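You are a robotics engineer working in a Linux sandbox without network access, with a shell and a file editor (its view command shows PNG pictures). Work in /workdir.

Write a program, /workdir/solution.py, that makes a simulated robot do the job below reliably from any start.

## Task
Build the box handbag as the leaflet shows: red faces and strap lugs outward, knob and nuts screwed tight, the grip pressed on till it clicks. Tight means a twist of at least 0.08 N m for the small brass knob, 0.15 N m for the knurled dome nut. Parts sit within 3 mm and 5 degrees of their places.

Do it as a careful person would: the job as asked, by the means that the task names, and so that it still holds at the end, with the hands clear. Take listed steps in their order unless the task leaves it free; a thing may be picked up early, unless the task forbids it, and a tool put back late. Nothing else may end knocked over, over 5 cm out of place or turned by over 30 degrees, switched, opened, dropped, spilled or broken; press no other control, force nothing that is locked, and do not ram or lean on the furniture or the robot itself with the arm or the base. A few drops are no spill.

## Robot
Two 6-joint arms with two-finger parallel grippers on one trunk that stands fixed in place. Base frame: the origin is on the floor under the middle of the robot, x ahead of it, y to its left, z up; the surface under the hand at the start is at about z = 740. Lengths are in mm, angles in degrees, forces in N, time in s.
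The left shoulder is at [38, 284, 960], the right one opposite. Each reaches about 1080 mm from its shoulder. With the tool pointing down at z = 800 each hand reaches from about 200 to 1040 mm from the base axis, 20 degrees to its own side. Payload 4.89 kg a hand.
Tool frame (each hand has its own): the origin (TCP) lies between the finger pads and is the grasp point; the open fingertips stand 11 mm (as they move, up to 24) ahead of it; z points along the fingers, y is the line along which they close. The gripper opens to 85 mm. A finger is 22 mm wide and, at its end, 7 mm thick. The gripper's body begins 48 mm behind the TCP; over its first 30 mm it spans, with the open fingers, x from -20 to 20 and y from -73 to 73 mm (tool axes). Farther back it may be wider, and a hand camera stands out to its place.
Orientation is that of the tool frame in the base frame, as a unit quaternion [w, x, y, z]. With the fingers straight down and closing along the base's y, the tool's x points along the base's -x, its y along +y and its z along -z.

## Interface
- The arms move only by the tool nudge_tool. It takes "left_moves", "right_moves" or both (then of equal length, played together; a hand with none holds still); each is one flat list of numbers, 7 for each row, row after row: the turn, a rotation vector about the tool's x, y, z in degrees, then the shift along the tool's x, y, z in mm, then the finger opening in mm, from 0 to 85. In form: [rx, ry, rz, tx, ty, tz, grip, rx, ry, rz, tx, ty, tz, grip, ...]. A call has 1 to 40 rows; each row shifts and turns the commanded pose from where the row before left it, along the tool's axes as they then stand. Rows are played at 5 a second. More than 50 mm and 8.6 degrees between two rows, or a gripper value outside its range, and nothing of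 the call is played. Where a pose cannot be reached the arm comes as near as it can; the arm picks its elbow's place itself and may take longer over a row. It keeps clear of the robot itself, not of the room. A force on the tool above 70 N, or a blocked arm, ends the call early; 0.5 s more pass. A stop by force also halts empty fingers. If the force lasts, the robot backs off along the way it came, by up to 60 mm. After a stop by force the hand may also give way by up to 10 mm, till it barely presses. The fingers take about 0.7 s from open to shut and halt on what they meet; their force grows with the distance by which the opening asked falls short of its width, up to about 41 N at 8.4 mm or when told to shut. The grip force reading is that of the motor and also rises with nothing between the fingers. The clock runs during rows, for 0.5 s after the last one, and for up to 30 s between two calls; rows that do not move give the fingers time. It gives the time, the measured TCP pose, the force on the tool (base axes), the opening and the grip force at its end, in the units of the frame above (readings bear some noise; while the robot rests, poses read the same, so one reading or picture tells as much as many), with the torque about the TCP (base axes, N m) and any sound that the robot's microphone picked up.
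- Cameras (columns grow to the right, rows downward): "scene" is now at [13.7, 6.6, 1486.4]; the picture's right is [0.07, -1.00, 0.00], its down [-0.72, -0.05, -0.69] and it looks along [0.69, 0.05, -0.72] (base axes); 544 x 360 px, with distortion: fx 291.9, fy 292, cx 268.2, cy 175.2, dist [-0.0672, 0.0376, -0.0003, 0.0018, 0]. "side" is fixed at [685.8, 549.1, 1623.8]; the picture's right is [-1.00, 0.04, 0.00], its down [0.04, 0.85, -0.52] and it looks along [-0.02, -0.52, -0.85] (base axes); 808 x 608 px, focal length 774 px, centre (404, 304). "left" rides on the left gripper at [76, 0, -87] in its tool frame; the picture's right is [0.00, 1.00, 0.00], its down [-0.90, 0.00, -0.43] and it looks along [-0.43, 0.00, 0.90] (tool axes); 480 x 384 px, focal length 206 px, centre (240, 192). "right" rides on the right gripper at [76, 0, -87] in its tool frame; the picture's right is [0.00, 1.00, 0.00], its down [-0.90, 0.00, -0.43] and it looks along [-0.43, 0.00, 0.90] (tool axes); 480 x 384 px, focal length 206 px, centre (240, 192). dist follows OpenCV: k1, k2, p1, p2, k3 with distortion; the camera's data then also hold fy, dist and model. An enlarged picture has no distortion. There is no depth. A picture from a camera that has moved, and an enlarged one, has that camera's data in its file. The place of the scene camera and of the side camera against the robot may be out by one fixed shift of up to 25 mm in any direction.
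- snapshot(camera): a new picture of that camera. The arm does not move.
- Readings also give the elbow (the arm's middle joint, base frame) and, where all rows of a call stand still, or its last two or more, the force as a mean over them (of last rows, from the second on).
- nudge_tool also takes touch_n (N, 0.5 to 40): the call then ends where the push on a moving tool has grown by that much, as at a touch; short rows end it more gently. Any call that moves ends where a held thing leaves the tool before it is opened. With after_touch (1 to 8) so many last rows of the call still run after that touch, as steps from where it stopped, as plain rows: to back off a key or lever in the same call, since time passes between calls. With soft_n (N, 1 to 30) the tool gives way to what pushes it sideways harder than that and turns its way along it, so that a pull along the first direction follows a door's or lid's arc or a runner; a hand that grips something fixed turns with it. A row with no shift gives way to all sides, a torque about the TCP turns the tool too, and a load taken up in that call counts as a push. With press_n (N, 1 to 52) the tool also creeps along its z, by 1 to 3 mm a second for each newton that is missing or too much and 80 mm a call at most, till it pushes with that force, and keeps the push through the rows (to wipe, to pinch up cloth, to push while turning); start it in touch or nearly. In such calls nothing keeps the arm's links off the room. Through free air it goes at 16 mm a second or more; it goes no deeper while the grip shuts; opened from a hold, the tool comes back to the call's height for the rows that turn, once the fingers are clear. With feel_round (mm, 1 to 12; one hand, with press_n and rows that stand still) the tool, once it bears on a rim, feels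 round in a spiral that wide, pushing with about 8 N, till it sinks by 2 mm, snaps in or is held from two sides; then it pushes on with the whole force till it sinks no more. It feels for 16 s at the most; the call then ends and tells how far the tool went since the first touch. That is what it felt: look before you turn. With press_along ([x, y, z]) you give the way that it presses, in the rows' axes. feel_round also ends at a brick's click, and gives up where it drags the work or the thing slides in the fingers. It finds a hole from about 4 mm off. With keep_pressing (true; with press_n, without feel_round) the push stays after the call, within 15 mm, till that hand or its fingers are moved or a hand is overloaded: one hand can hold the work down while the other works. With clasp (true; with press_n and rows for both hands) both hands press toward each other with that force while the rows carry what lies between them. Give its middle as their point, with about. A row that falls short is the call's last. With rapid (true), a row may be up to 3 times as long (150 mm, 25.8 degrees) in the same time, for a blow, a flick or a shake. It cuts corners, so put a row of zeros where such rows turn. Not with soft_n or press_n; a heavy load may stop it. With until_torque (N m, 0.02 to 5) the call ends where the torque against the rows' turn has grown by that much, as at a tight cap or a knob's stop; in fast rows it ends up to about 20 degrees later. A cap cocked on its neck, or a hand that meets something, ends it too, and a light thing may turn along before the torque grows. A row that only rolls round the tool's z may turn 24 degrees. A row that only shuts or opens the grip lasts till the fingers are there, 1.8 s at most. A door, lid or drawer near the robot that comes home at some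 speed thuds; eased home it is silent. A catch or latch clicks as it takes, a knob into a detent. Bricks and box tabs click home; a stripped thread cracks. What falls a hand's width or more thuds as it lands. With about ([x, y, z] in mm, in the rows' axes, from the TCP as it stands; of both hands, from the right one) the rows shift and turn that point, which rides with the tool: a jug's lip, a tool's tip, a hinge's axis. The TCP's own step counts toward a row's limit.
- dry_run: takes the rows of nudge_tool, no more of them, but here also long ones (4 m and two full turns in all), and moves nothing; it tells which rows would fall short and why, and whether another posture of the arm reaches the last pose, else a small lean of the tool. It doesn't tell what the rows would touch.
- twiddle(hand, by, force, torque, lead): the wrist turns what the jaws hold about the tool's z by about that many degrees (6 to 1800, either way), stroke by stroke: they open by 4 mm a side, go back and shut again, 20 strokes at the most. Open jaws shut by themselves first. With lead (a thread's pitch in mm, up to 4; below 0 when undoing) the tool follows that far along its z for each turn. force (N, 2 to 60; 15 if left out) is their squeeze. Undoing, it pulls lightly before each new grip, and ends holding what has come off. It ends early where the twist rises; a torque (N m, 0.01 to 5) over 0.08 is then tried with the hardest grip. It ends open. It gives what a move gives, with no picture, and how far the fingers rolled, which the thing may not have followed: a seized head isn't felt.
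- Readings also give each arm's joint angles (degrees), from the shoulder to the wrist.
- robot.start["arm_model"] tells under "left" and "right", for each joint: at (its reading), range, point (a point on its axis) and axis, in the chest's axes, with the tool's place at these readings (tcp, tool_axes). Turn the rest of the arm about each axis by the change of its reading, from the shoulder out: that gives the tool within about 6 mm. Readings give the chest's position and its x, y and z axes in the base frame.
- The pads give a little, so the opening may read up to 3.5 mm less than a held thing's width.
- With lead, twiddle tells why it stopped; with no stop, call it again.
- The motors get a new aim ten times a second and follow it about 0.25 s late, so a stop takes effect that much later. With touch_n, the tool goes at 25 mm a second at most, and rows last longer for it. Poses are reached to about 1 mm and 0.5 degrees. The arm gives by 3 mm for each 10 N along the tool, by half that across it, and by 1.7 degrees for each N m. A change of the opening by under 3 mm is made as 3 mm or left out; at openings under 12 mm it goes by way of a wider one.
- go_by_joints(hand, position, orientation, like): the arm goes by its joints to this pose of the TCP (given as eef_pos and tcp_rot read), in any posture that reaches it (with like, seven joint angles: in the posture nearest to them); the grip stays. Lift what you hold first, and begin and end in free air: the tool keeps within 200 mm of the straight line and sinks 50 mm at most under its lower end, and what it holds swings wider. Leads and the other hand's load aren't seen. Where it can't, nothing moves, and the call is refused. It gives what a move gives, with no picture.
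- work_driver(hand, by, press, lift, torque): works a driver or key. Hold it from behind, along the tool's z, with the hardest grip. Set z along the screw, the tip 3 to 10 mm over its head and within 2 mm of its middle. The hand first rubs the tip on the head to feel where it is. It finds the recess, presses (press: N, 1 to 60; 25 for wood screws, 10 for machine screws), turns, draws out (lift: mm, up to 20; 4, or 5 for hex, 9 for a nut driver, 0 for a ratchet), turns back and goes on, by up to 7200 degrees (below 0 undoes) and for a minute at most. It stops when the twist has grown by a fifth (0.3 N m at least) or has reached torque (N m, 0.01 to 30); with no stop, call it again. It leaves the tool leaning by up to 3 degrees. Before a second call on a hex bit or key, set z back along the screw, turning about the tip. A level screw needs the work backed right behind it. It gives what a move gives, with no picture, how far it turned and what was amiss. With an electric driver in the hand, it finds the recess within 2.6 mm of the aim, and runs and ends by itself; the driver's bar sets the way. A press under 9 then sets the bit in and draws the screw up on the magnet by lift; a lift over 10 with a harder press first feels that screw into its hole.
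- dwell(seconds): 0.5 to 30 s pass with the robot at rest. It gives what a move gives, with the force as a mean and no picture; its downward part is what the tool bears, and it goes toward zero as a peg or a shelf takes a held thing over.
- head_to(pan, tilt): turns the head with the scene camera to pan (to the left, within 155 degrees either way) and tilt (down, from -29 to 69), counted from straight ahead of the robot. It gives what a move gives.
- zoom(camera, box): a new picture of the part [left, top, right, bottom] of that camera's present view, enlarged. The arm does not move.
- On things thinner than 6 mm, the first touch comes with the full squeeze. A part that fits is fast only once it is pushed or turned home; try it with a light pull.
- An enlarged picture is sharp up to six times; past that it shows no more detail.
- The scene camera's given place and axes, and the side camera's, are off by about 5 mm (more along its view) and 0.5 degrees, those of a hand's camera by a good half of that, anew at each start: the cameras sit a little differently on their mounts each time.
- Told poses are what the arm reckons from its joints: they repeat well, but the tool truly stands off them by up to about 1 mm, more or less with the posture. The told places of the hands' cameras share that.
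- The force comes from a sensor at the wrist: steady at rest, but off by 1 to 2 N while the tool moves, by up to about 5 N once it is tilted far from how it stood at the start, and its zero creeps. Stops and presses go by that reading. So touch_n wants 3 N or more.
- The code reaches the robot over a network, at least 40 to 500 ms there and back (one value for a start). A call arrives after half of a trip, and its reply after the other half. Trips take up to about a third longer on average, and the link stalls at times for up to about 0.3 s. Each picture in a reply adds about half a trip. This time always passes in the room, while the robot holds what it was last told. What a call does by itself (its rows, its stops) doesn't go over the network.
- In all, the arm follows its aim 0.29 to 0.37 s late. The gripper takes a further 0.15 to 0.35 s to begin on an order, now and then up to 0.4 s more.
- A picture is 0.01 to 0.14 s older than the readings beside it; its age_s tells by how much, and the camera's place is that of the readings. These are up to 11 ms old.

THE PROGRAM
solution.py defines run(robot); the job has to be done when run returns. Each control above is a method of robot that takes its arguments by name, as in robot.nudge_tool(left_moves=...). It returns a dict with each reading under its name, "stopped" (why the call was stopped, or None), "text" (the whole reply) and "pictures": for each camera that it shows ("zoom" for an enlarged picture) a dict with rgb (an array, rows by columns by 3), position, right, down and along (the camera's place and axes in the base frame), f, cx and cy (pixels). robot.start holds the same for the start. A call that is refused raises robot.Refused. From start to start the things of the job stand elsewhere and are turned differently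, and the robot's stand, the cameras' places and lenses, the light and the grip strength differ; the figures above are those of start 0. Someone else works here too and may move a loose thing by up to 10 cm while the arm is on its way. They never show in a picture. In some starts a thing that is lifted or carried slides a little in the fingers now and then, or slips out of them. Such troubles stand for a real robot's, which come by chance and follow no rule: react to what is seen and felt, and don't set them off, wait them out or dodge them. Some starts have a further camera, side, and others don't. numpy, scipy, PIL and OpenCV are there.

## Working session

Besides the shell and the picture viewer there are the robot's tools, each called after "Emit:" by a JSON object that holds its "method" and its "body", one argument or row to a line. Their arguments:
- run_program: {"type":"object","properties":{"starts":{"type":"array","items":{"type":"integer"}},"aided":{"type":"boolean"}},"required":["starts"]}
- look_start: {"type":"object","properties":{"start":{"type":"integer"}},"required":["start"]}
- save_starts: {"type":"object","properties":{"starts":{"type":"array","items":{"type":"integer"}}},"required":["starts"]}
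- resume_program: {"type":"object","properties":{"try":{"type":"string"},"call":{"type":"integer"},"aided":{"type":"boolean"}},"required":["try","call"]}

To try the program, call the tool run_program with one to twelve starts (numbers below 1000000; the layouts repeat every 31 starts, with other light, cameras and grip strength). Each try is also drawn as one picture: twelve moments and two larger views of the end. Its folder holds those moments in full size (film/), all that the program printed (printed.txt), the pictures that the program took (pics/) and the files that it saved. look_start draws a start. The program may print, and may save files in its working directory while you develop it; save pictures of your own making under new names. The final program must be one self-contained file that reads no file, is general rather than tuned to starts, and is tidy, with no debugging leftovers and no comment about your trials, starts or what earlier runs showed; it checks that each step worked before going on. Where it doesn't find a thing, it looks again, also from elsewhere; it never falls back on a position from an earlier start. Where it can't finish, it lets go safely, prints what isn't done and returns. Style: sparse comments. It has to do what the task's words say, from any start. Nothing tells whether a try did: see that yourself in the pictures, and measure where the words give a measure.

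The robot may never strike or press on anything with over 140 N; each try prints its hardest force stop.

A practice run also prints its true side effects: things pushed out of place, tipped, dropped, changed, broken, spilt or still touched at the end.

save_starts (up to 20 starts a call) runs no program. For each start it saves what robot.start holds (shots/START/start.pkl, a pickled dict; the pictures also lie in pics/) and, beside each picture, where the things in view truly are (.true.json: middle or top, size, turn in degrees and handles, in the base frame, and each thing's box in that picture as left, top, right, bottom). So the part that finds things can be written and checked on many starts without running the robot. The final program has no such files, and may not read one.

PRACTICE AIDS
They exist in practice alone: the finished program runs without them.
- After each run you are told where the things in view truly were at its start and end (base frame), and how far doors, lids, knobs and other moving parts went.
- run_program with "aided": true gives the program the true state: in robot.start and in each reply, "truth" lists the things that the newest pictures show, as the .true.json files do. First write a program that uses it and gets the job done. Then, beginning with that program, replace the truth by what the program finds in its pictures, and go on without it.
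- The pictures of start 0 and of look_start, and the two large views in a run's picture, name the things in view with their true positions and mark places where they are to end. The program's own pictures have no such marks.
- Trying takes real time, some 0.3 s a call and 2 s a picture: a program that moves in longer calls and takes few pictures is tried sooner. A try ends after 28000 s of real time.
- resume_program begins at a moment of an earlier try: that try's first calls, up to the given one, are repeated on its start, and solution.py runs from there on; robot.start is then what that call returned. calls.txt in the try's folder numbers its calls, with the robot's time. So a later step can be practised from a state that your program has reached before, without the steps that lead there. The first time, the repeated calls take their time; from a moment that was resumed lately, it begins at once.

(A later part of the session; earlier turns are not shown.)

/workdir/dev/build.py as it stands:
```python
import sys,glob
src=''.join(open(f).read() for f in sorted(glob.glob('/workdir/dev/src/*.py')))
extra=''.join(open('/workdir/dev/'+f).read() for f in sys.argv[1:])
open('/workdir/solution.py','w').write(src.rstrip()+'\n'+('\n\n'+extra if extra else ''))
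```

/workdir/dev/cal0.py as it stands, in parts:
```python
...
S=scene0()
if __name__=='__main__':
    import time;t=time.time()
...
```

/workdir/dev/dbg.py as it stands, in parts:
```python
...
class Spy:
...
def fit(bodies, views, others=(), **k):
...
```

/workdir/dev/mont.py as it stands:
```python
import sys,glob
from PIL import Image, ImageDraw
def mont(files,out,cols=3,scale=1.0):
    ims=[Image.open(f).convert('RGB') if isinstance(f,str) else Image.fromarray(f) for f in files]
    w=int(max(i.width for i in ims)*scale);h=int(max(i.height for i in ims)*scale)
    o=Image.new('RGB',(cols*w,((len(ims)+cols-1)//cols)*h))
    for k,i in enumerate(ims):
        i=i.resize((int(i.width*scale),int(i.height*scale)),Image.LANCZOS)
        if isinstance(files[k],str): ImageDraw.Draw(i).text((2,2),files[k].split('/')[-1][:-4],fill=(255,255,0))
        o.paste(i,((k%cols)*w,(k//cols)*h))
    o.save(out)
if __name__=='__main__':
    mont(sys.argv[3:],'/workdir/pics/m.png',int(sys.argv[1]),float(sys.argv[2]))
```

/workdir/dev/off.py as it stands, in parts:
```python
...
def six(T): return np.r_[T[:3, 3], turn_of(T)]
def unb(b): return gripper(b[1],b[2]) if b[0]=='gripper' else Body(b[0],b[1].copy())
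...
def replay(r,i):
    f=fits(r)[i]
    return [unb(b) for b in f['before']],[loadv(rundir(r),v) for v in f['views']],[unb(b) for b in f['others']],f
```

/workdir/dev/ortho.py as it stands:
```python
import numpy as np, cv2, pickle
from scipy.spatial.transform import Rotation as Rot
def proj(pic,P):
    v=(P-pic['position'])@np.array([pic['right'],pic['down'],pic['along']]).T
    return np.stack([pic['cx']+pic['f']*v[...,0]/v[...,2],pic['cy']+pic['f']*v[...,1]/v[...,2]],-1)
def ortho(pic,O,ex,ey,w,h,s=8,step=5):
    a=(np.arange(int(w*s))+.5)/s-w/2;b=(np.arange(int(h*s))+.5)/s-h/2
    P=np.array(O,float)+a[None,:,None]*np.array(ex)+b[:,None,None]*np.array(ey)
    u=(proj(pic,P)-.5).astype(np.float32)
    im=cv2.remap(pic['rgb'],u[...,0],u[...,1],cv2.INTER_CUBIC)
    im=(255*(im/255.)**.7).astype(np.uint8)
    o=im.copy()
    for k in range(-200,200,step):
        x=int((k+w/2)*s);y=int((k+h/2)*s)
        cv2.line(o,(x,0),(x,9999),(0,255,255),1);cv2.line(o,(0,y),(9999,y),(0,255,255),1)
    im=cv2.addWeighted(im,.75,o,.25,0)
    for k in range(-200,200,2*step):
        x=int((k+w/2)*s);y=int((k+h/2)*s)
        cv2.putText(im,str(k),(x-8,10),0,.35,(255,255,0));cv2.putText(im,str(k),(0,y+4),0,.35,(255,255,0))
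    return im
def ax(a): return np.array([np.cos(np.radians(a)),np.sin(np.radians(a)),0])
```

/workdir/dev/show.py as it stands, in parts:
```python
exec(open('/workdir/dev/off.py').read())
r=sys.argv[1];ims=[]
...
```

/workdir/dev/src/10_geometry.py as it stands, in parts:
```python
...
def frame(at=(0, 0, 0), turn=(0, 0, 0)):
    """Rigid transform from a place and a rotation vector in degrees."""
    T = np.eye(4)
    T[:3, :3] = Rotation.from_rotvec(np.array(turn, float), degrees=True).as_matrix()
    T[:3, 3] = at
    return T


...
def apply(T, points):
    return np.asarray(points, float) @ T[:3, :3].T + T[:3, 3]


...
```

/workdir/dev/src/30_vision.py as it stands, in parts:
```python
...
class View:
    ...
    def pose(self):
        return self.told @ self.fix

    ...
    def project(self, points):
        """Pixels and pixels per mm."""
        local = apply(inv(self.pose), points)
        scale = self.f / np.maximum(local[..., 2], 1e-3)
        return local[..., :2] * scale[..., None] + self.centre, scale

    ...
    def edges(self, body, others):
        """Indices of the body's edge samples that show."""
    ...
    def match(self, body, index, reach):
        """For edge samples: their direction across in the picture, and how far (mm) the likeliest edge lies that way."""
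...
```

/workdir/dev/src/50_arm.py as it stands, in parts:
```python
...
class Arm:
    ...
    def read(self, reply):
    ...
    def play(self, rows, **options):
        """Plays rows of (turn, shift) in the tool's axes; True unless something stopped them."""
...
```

View /workdir/pics/m.png

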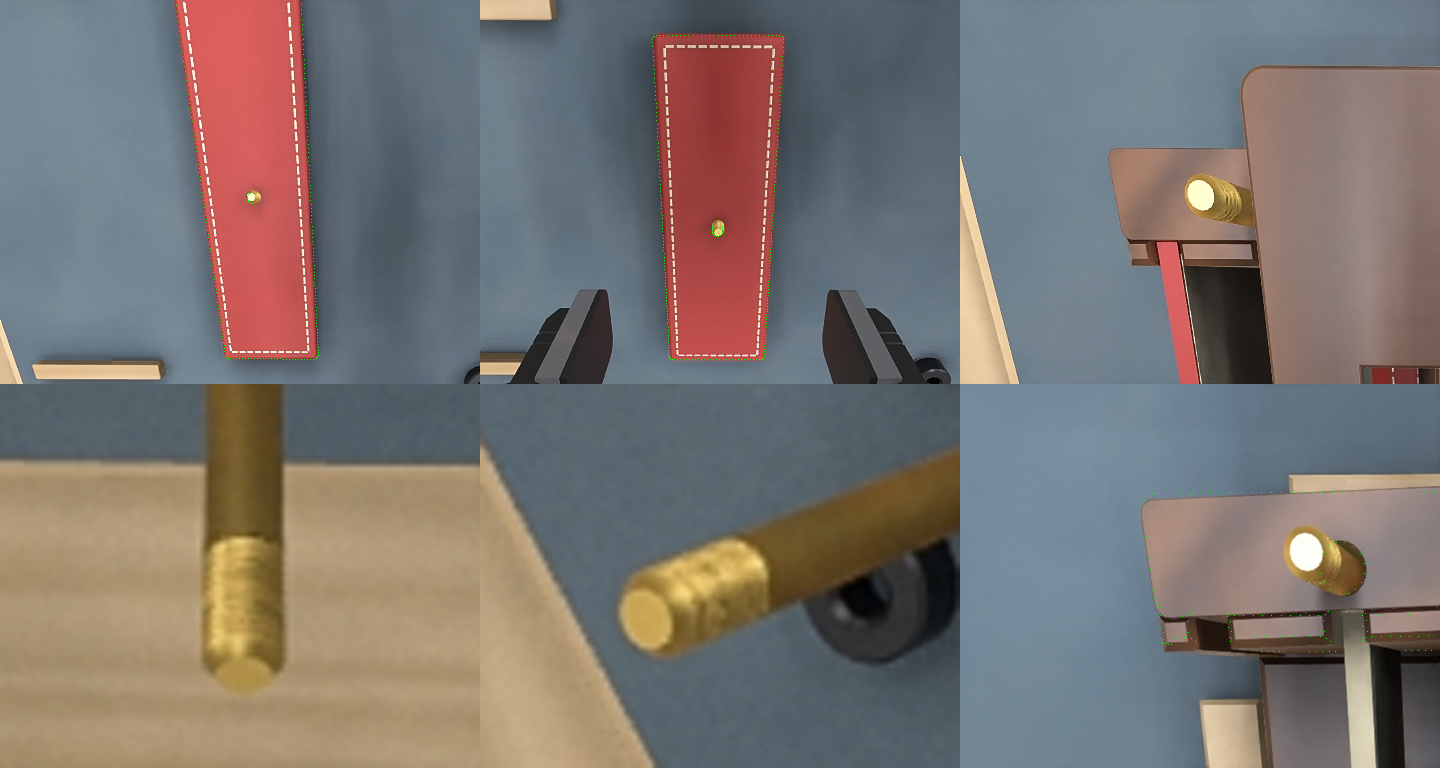

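```bash
cd /workdir && cat > dev/x.py <<'E'
def run(robot):
    global SPY
    SPY = robot = Spy(robot)
    print(list(robot.start.keys())[-4:], os.path.exists('/workdir/runs/011_start10/states.pkl') if (os:=__import__('os')) else 0)
    still=[0]*6+[48]
    robot.nudge_tool(left_moves=still*6)
    r=robot.nudge_tool(left_moves=still*3,press_n=10,feel_round=2)
    print(r['text'][-600:])
    robot.nudge_tool(left_moves=still*6)
    robot.nudge_tool(left_moves=[0,0,0,0,0,5,48]*8,touch_n=15)
E
python3 dev/build.py dbg.py x.py
```

```text
(no output)
```

Emit:
{"method": "resume_program", "body": {
  "try": "011_start10",
  "call": 88,
  "aided": true
}}

```text
start 10: the program ran to its end; ended at 133 s after 4 calls; force stops 0; side effects: bb end0 is still touched; picture: runs/012_start10/film.png
truly, at the start (base frame, mm): walnut bag end middle [601.0, 133.0, 790.0], turned 94.0 degrees; walnut bag end middle [458.0, 203.0, 790.0], turned -90.0 degrees; badge leather panel middle [595.0, 250.0, 787.0], turned -90.0 degrees; cream divider middle [645.0, 250.0, 783.0], turned -90.0 degrees; pocket leather panel middle [697.0, 250.0, 787.0], turned 90.0 degrees; walnut bag rim middle [682.0, -329.0, 761.0], turned 79.0 degrees; leather bag top middle [600.0, -250.0, 758.0], turned -90.0 degrees; strap lug middle [500.0, 81.0, 759.0], turned 90.0 degrees; black collar middle [426.0, -94.0, 754.0], turned 168.0 degrees; strap lug middle [500.0, -81.0, 759.0], turned -90.0 degrees; black collar middle [686.0, 89.0, 754.0], turned 92.0 degrees; brass bag handle middle [474.0, -269.0, 779.0], turned -36.0 degrees; small brass knob middle [547.0, 68.0, 757.0], turned 152.0 degrees; black leather grip middle [491.0, -3.0, 757.0], turned 120.0 degrees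; knurled dome nut middle [545.0, 274.0, 758.0], turned -8.0 degrees; knurled dome nut middle [397.0, 19.0, 749.0], turned 96.0 degrees
truly, at the end (base frame, mm): walnut bag end middle [620.0, 90.0, 868.0], turned 90.0 degrees; walnut bag end middle [458.0, 203.0, 790.0], turned -90.0 degrees; badge leather panel middle [595.0, 250.0, 787.0], turned -90.0 degrees; cream divider middle [645.0, 250.0, 783.0], turned -90.0 degrees; pocket leather panel middle [697.0, 250.0, 787.0], turned 90.0 degrees; walnut bag rim middle [682.0, -329.0, 761.0], turned 79.0 degrees; leather bag top middle [600.0, -250.0, 758.0], turned -90.0 degrees; strap lug middle [500.0, 81.0, 759.0], turned 90.0 degrees; black collar middle [426.0, -94.0, 754.0], turned 168.0 degrees; strap lug middle [500.0, -81.0, 759.0], turned -90.0 degrees; black collar middle [686.0, 89.0, 754.0], turned 92.0 degrees; brass bag handle middle [474.0, -269.0, 779.0], turned -36.0 degrees; small brass knob middle [547.0, 68.0, 757.0], turned 152.0 degrees; black leather grip middle [491.0, -3.0, 757.0], turned 120.0 degrees; knurled dome nut middle [545.0, 274.0, 758.0], turned -8.0 degrees; knurled dome nut middle [397.0, 19.0, 749.0], turned 96.0 degrees
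['stopped in row 4 (left hand)', 'truth', 'pictures', 'arm_model'] True
ight_eef_pos: [379.6, -469.1, 1100.4]
right_tcp_rot: [-0.001, 0.003, 1.0, -0.001]
right_wrist_force: [0.1, 0.0, 0.0]
right_mean force: [-0.05, -0.05, -0.08]
right_wrist_torque: [0.01, 0.03, 0.04]
right_width: 85.3
right_finger_force: 0.0
right_joint angles: [-33.1, -27.6, 0.0, 116.8, 89.2, 90.2, -32.8]
right_elbow: [-100.9, -306.9, 1337.1]
left joints allow a turn about the tool's z of: [100.0, -240.0]
the left tool went since the first touch: [-0.6, 1.7, -0.3]
chest position: [-0.0, 0.1, 960.1]
chest axes: [[1.0, 0.0, 0.0002], [0.0, 1.0, 0.0], [-0.0002, 0.0, 1.0]]
head pan, tilt: [-5.9, 52.9]
```

```bash
cd /workdir && cat $(ls -d runs/* | tail -1)/log.txt | cut -c1-400
```

```text
[1 111]   nudge l 6  [620.9, 86.9, 949.4] F [-0.3, 0.3, 0.7] T [-0.05, 0.04, 0.0] w 58.1 
[2 129]   nudge l 3 {'press_n': 10, 'feel_round': 2} [620.2, 88.8, 949.0] F [0.2, -0.3, 8.3] T [-0.11, -0.11, 0.01] w 58.1 
[3 131]   nudge l 6  [619.6, 89.3, 944.6] F [-0.8, -1.5, -1.1] T [-0.14, -0.08, 0.0] w 58.1 
[4 133]   nudge l 8 {'touch_n': 15} [620.0, 88.2, 905.1] F [-0.7, -1.7, -0.4] T [-0.21, -0.08, 0.0] w 58.1 
```

```bash
cd /workdir && cat > dev/ba.py <<'E'
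exec(open('/workdir/dev/off.py').read())
from scipy.optimize import least_squares
def corr(V,S,O,reach=.4):
    out=[]
    for v in V:
        for k,b in enumerate(S):
            i=v.edges(b,list(S)+list(O))
            if len(i)<8: continue
            P,ac,off,st,span=v.match(b,i,reach)
            px,sc=v.project(P)
            m=st>.5
            out.append((v,k,b.shape.edge[i][m],(px+ac*(off*sc)[:,None])[m],ac[m],sc[m],b.shape.length[i][m]))
    return out
if __name__=='__main__':
  for run in('011_start10','011_start13'):
    for fi in(1,3):
        B,V,O,f=replay(run,fi);S=[unb(b) for b in f['after']]
        for v,x in zip(V,f['fixes']): v.fix=x
        C=corr(V,S,O);F0={id(v):(v.f,v.centre.copy()) for v in V};fix0=V[0].fix.copy();P0=S[0].pose.copy()
        def res(p,free):
            q=np.zeros(15);q[free]=p;r=[]
            for v,k,E,px,ac,sc,L in C:
                v.fix=fix0@frame(q[:3],q[3:6]);v.f=F0[id(v)][0]*(1+q[10]/100);v.centre=F0[id(v)][1]+q[11:13]
                E=E.copy()
                if k==2: E[:,2]+=q[13]
                if k==0: E[:,2]+=q[14]*(E[:,2]>5)
                r.append(((v.project(apply(frame(q[6:9])@P0@frame(turn=(0,0,q[9])),E))[0]-px)*ac).sum(1)/sc*np.sqrt(L/2))
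            return np.concatenate(r)
        base=[0,1,2,3,4,5,6,7,9]
        for name,ex in(('base',[]),('z',[8]),('f',[10]),('c',[11,12]),('tipz',[13]),('jigz',[14]),('all',[8,10,11,12,13,14])):
            fr=base+ex
            r=least_squares(res,np.zeros(len(fr)),args=(fr,),loss='cauchy',f_scale=.25)
            print(run,fi,name,round(r.cost,1),r.x[:6],r.x[9:])
E
python3 dev/ba.py
```

```text
011_start10 1 base 268.6 [-0.13  0.09  0.08  0.02  0.03  0.  ] []
011_start10 1 z 261.8 [-0.07 -0.03  0.46  0.03  0.02 -0.02] [-0.47]
011_start10 1 f 268.6 [-0.13  0.08  0.12  0.02  0.03  0.  ] [-0.01]
011_start10 1 c 264.7 [-0.13  0.12  0.22  0.14  0.01 -0.  ] [-0.17 -0.92]
011_start10 1 tipz 267.9 [-0.12  0.04  0.13  0.01  0.03  0.  ] [-0.17]
011_start10 1 jigz 268.6 [-0.13  0.09  0.08  0.02  0.03  0.  ] [-0.01]
011_start10 1 all 257.8 [-0.05 -0.07  1.08  0.12 -0.04 -0.03] [-0.51 -0.16 -0.42 -0.72  0.    0.29]
011_start10 3 base 249.7 [ 0.01 -0.02 -0.07 -0.01 -0.   -0.01] []
011_start10 3 z 246.5 [ 0.04  0.16 -0.4  -0.   -0.   -0.02] [0.36]
011_start10 3 f 245.3 [ 0.03 -0.07  0.68 -0.01 -0.01 -0.01] [-0.22]
011_start10 3 c 248.9 [ 0.02 -0.03 -0.02 -0.01  0.03 -0.01] [0.28 0.04]
011_start10 3 tipz 249.6 [ 0.01  0.02 -0.08 -0.   -0.   -0.01] [0.11]
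011_start10 3 jigz 246.3 [ 0.01  0.03 -0.09 -0.    0.   -0.02] [0.31]
011_start10 3 all 238.4 [ 0.08  0.06  0.73  0.05  0.04 -0.03] [ 0.37 -0.29  0.33 -0.5  -0.07  0.16]
011_start13 1 base 235.6 [ 0.02 -0.01 -0.1  -0.   -0.   -0.  ] []
011_start13 1 z 235.2 [ 0.02  0.03 -0.18 -0.   -0.    0.  ] [0.09]
011_start13 1 f 227.6 [-0.02 -0.11  0.87 -0.01  0.   -0.01] [-0.3]
011_start13 1 c 229.8 [-0.02 -0.02  0.01 -0.02 -0.09  0.  ] [-0.78  0.18]
011_start13 1 tipz 233.4 [ 0.02  0.05 -0.15  0.   -0.   -0.  ] [0.28]
011_start13 1 jigz 233.4 [ 0.02  0.02 -0.13 -0.   -0.    0.  ] [0.21]
011_start13 1 all 219.5 [-0.05 -0.03  0.79  0.   -0.06  0.  ] [-0.   -0.25 -0.59 -0.05  0.24  0.25]
011_start13 3 base 218.6 [ 0.04  0.02  0.15  0.01 -0.    0.  ] []
011_start13 3 z 213.8 [ 0.01 -0.22  0.49  0.01 -0.01  0.02] [-0.41]
011_start13 3 f 218.4 [ 0.03  0.03  0.    0.01 -0.   -0.  ] [0.05]
011_start13 3 c 218.3 [ 0.04  0.01  0.18  0.03 -0.   -0.  ] [-0.02 -0.17]
011_start13 3 tipz 217.7 [ 0.02 -0.05  0.18  0.   -0.    0.  ] [-0.15]
011_start13 3 jigz 218.3 [ 0.04  0.01  0.15  0.01 -0.    0.  ] [-0.08]
011_start13 3 all 213.0 [-0.01 -0.26  0.36  0.01 -0.01  0.02] [-0.38  0.04 -0.08 -0.04 -0.11 -0.05]
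```

```bash
cd /workdir && cat > dev/x.py <<'E'
def run(robot):
    a=Arm(robot,'left');a.asked=48
    cmd=np.zeros(3);P0=a.pose.copy();R=P0[:3,:3]
    def step(*ds,rest=1):
        nonlocal cmd
        rows=[(0,0,0,*(R.T@np.array(d,float))) for d in ds]+[(0,)*6]*rest
        a.play(rows);cmd=cmd+np.sum(ds,axis=0)
        return a.pose[:3,3]-P0[:3,3]-cmd
    step((0,0,30))
    for name,seq in (('y',[[(0,.4,0)]]*6+[[(0,-.4,0)]]*8),('x',[[(.4,0,0)]]*6+[[(-.4,0,0)]]*8),('z',[[(0,0,-4)]]*4+[[(0,0,4)]]*4),
        ('zig y',[[(0,.4,3),(0,0,-1.5),(0,0,-1.5)]]*5+[[(0,-.4,3),(0,0,-1.5),(0,0,-1.5)]]*6),
        ('loop y',[[(2,2.4,3),(0,0,0),(-2,-2,-1),(0,0,-2)]]*5+[[(2,1.6,3),(0,0,0),(-2,-2,-1),(0,0,-2)]]*6),
        ('big',[[(0,20,0)],[(0,-20,0)],[(20,0,0)],[(-20,0,0)]]*2),('still',[[(0,0,0)]]*4)):
        E=np.array([step(*s) for s in seq]);print(name);print(E.T.round(1))
E
python3 dev/build.py dbg.py x.py
```

```text
(no output)
```

Emit:
{"method": "resume_program", "body": {
  "try": "011_start10",
  "call": 85,
  "aided": true
}}

```text
start 10: the program crashed; ended at 105 s after 0 calls; force stops 0; side effects: bb end0 is still touched; picture: runs/013_start10/film.png
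truly, at the start (base frame, mm): walnut bag end middle [601.0, 133.0, 790.0], turned 94.0 degrees; walnut bag end middle [458.0, 203.0, 790.0], turned -90.0 degrees; badge leather panel middle [595.0, 250.0, 787.0], turned -90.0 degrees; cream divider middle [645.0, 250.0, 783.0], turned -90.0 degrees; pocket leather panel middle [697.0, 250.0, 787.0], turned 90.0 degrees; walnut bag rim middle [682.0, -329.0, 761.0], turned 79.0 degrees; leather bag top middle [600.0, -250.0, 758.0], turned -90.0 degrees; strap lug middle [500.0, 81.0, 759.0], turned 90.0 degrees; black collar middle [426.0, -94.0, 754.0], turned 168.0 degrees; strap lug middle [500.0, -81.0, 759.0], turned -90.0 degrees; black collar middle [686.0, 89.0, 754.0], turned 92.0 degrees; brass bag handle middle [474.0, -269.0, 779.0], turned -36.0 degrees; small brass knob middle [547.0, 68.0, 757.0], turned 152.0 degrees; black leather grip middle [491.0, -3.0, 757.0], turned 120.0 degrees; knurled dome nut middle [545.0, 274.0, 758.0], turned -8.0 degrees; knurled dome nut middle [397.0, 19.0, 749.0], turned 96.0 degrees
truly, at the end (base frame, mm): walnut bag end middle [620.0, 87.0, 939.0], turned 90.0 degrees; walnut bag end middle [458.0, 203.0, 790.0], turned -90.0 degrees; badge leather panel middle [595.0, 250.0, 787.0], turned -90.0 degrees; cream divider middle [645.0, 250.0, 783.0], turned -90.0 degrees; pocket leather panel middle [697.0, 250.0, 787.0], turned 90.0 degrees; walnut bag rim middle [682.0, -329.0, 761.0], turned 79.0 degrees; leather bag top middle [600.0, -250.0, 758.0], turned -90.0 degrees; strap lug middle [500.0, 81.0, 759.0], turned 90.0 degrees; black collar middle [426.0, -94.0, 754.0], turned 168.0 degrees; strap lug middle [500.0, -81.0, 759.0], turned -90.0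 degrees; black collar middle [686.0, 89.0, 754.0], turned 92.0 degrees; brass bag handle middle [474.0, -269.0, 779.0], turned -36.0 degrees; small brass knob middle [547.0, 68.0, 757.0], turned 152.0 degrees; black leather grip middle [491.0, -3.0, 757.0], turned 120.0 degrees; knurled dome nut middle [545.0, 274.0, 758.0], turned -8.0 degrees; knurled dome nut middle [397.0, 19.0, 749.0], turned 96.0 degrees
Traceback (most recent call last):
  File "solution.py", line 1114, in run
    a=Arm(robot,'left');a.asked=48
  File "solution.py", line 579, in __init__
    self.lens = lens(start['pictures'][name])
                     ~~~~~~~~~~~~~~~~~^^^^^^
KeyError: 'left'
```

```bash
cd /workdir && sed -i "s/    a=Arm(robot,'left');a.asked=48/    robot=Spy(robot);robot.start=pickle.load(open('\/workdir\/shots\/10\/start.pkl','rb'));a=Arm(robot,'left');a.asked=48;a.play([(0,)*6])/" dev/x.py && python3 dev/build.py dbg.py x.py
```

```text
(no output)
```

Emit:
{"method": "resume_program", "body": {
  "try": "011_start10",
  "call": 85,
  "aided": true
}}

```text
start 10: the program ran to its end; ended at 193 s after 72 calls; force stops 0; side effects: bb end0 is still touched; picture: runs/014_start10/film.png
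truly, at the start (base frame, mm): walnut bag end middle [601.0, 133.0, 790.0], turned 94.0 degrees; walnut bag end middle [458.0, 203.0, 790.0], turned -90.0 degrees; badge leather panel middle [595.0, 250.0, 787.0], turned -90.0 degrees; cream divider middle [645.0, 250.0, 783.0], turned -90.0 degrees; pocket leather panel middle [697.0, 250.0, 787.0], turned 90.0 degrees; walnut bag rim middle [682.0, -329.0, 761.0], turned 79.0 degrees; leather bag top middle [600.0, -250.0, 758.0], turned -90.0 degrees; strap lug middle [500.0, 81.0, 759.0], turned 90.0 degrees; black collar middle [426.0, -94.0, 754.0], turned 168.0 degrees; strap lug middle [500.0, -81.0, 759.0], turned -90.0 degrees; black collar middle [686.0, 89.0, 754.0], turned 92.0 degrees; brass bag handle middle [474.0, -269.0, 779.0], turned -36.0 degrees; small brass knob middle [547.0, 68.0, 757.0], turned 152.0 degrees; black leather grip middle [491.0, -3.0, 757.0], turned 120.0 degrees; knurled dome nut middle [545.0, 274.0, 758.0], turned -8.0 degrees; knurled dome nut middle [397.0, 19.0, 749.0], turned 96.0 degrees
truly, at the end (base frame, mm): walnut bag end middle [620.0, 86.0, 968.0], turned 90.0 degrees; walnut bag end middle [458.0, 203.0, 790.0], turned -90.0 degrees; badge leather panel middle [595.0, 250.0, 787.0], turned -90.0 degrees; cream divider middle [645.0, 250.0, 783.0], turned -90.0 degrees; pocket leather panel middle [697.0, 250.0, 787.0], turned 90.0 degrees; walnut bag rim middle [682.0, -329.0, 761.0], turned 79.0 degrees; leather bag top middle [600.0, -250.0, 758.0], turned -90.0 degrees; strap lug middle [500.0, 81.0, 759.0], turned 90.0 degrees; black collar middle [426.0, -94.0, 754.0], turned 168.0 degrees; strap lug middle [500.0, -81.0, 759.0], turned -90.0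 degrees; black collar middle [686.0, 89.0, 754.0], turned 92.0 degrees; brass bag handle middle [474.0, -269.0, 779.0], turned -36.0 degrees; small brass knob middle [547.0, 68.0, 757.0], turned 152.0 degrees; black leather grip middle [491.0, -3.0, 757.0], turned 120.0 degrees; knurled dome nut middle [545.0, 274.0, 758.0], turned -8.0 degrees; knurled dome nut middle [397.0, 19.0, 749.0], turned 96.0 degrees
y
[[-0.2 -0.3 -0.3 -0.2 -0.2  0.1 -0.3 -0.3 -0.3  0.   0.  -0.2 -0.2 -0.2]
 [-0.1  0.4 -0.   0.7  0.3  0.6  0.1  0.6  1.   0.2  0.7  0.1  0.5  0.9]
 [-0.5 -0.1 -0.1 -0.2 -0.2 -0.4 -0.8 -0.7 -0.7 -0.1  0.  -0.1 -0.1 -0.1]]
x
[[ 0.1 -0.3  0.5  0.1 -0.3  0.3  0.7  0.1  0.6  0.1  0.5  0.9 -0.2  0.3]
 [-0.2 -0.2  0.8  0.8  0.8  0.6  0.6  0.6  0.6  0.8  0.8  0.8 -0.2 -0.2]
 [-0.1 -0.1 -0.4 -0.4 -0.4 -0.6 -0.6 -0.7 -0.7  0.  -0.1 -0.1 -0.2 -0.3]]
z
[[ 0.4  0.5  0.5  0.7  0.6  0.7  0.5  0.3]
 [-0.   0.9  0.9  0.8  0.9  0.9 -0.1  0.2]
 [-0.8  0.3 -0.3 -0.5 -0.5 -0.8 -0.1 -0.2]]
zig y
[[ 0.4  0.3  0.3  0.3  0.3  0.1 -0.  -0.  -0.  -0.  -0. ]
 [ 0.5 -0.1  0.5  0.1  0.4 -0.   0.4  0.2  0.6  0.6  0.9]
 [ 0.1 -0.4  0.1 -0.2 -0.8 -0.4 -0.3  0.2 -0.3  0.1 -0.2]]
loop y
[[-0.   0.1  0.1 -0.  -0.4 -0.4 -0.3 -0.3 -0.  -0.  -0.3]
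 [ 0.2  0.8  0.4  0.3 -0.   0.5  0.7  0.3  0.5  0.7  0.4]
 [-0.3  0.  -0.1  0.1 -0.4 -0.1  0.  -0.5 -0.2  0.  -0.6]]
big
[[ 0.2  0.2 -0.1 -0.2 -0.  -0.   0.2 -0.2]
 [ 0.3  0.3  0.3  0.3  0.2  0.3  0.2  0.6]
 [-0.2 -0.6 -0.4 -0.4 -0.5 -0.5 -0.8 -0.8]]
still
[[-0.1 -0.1 -0.1 -0.1]
 [ 0.6  0.6  0.6  0.6]
 [-0.6 -0.6 -0.6 -0.6]]
```

```bash
cd /workdir && cat > /tmp/a.py <<'E'
exec(open('/workdir/dev/off.py').read())
from ortho import ortho
ims=[]
def pic(v): return dict(rgb=v.rgb,position=v.eye,right=v.pose[:3,0],down=v.pose[:3,1],along=v.pose[:3,2],f=v.f,cx=v.centre[0]+.5,cy=v.centre[1]+.5)
B,V,O,f=replay('011_start13',58)
fit(B,V,O,spread=(3,3,0,0,0,3));print(six(B[0].pose))
for v in V:
    ims.append(ortho(pic(v),apply(B[0].pose,(0,0,18)),B[0].pose[:3,0],-B[0].pose[:3,1],20,20,20,2))
ims.append(ortho(pic(V[1]),apply(B[0].pose,(68,20,11)),B[0].pose[:3,0],-B[0].pose[:3,1],20,20,20,2))
mont(ims,'/workdir/pics/m.png',3,1.0)
E
python3 /tmp/a.py
```

```text
[ 750.07 -200.25  749.      0.      0.    -90.21]
```

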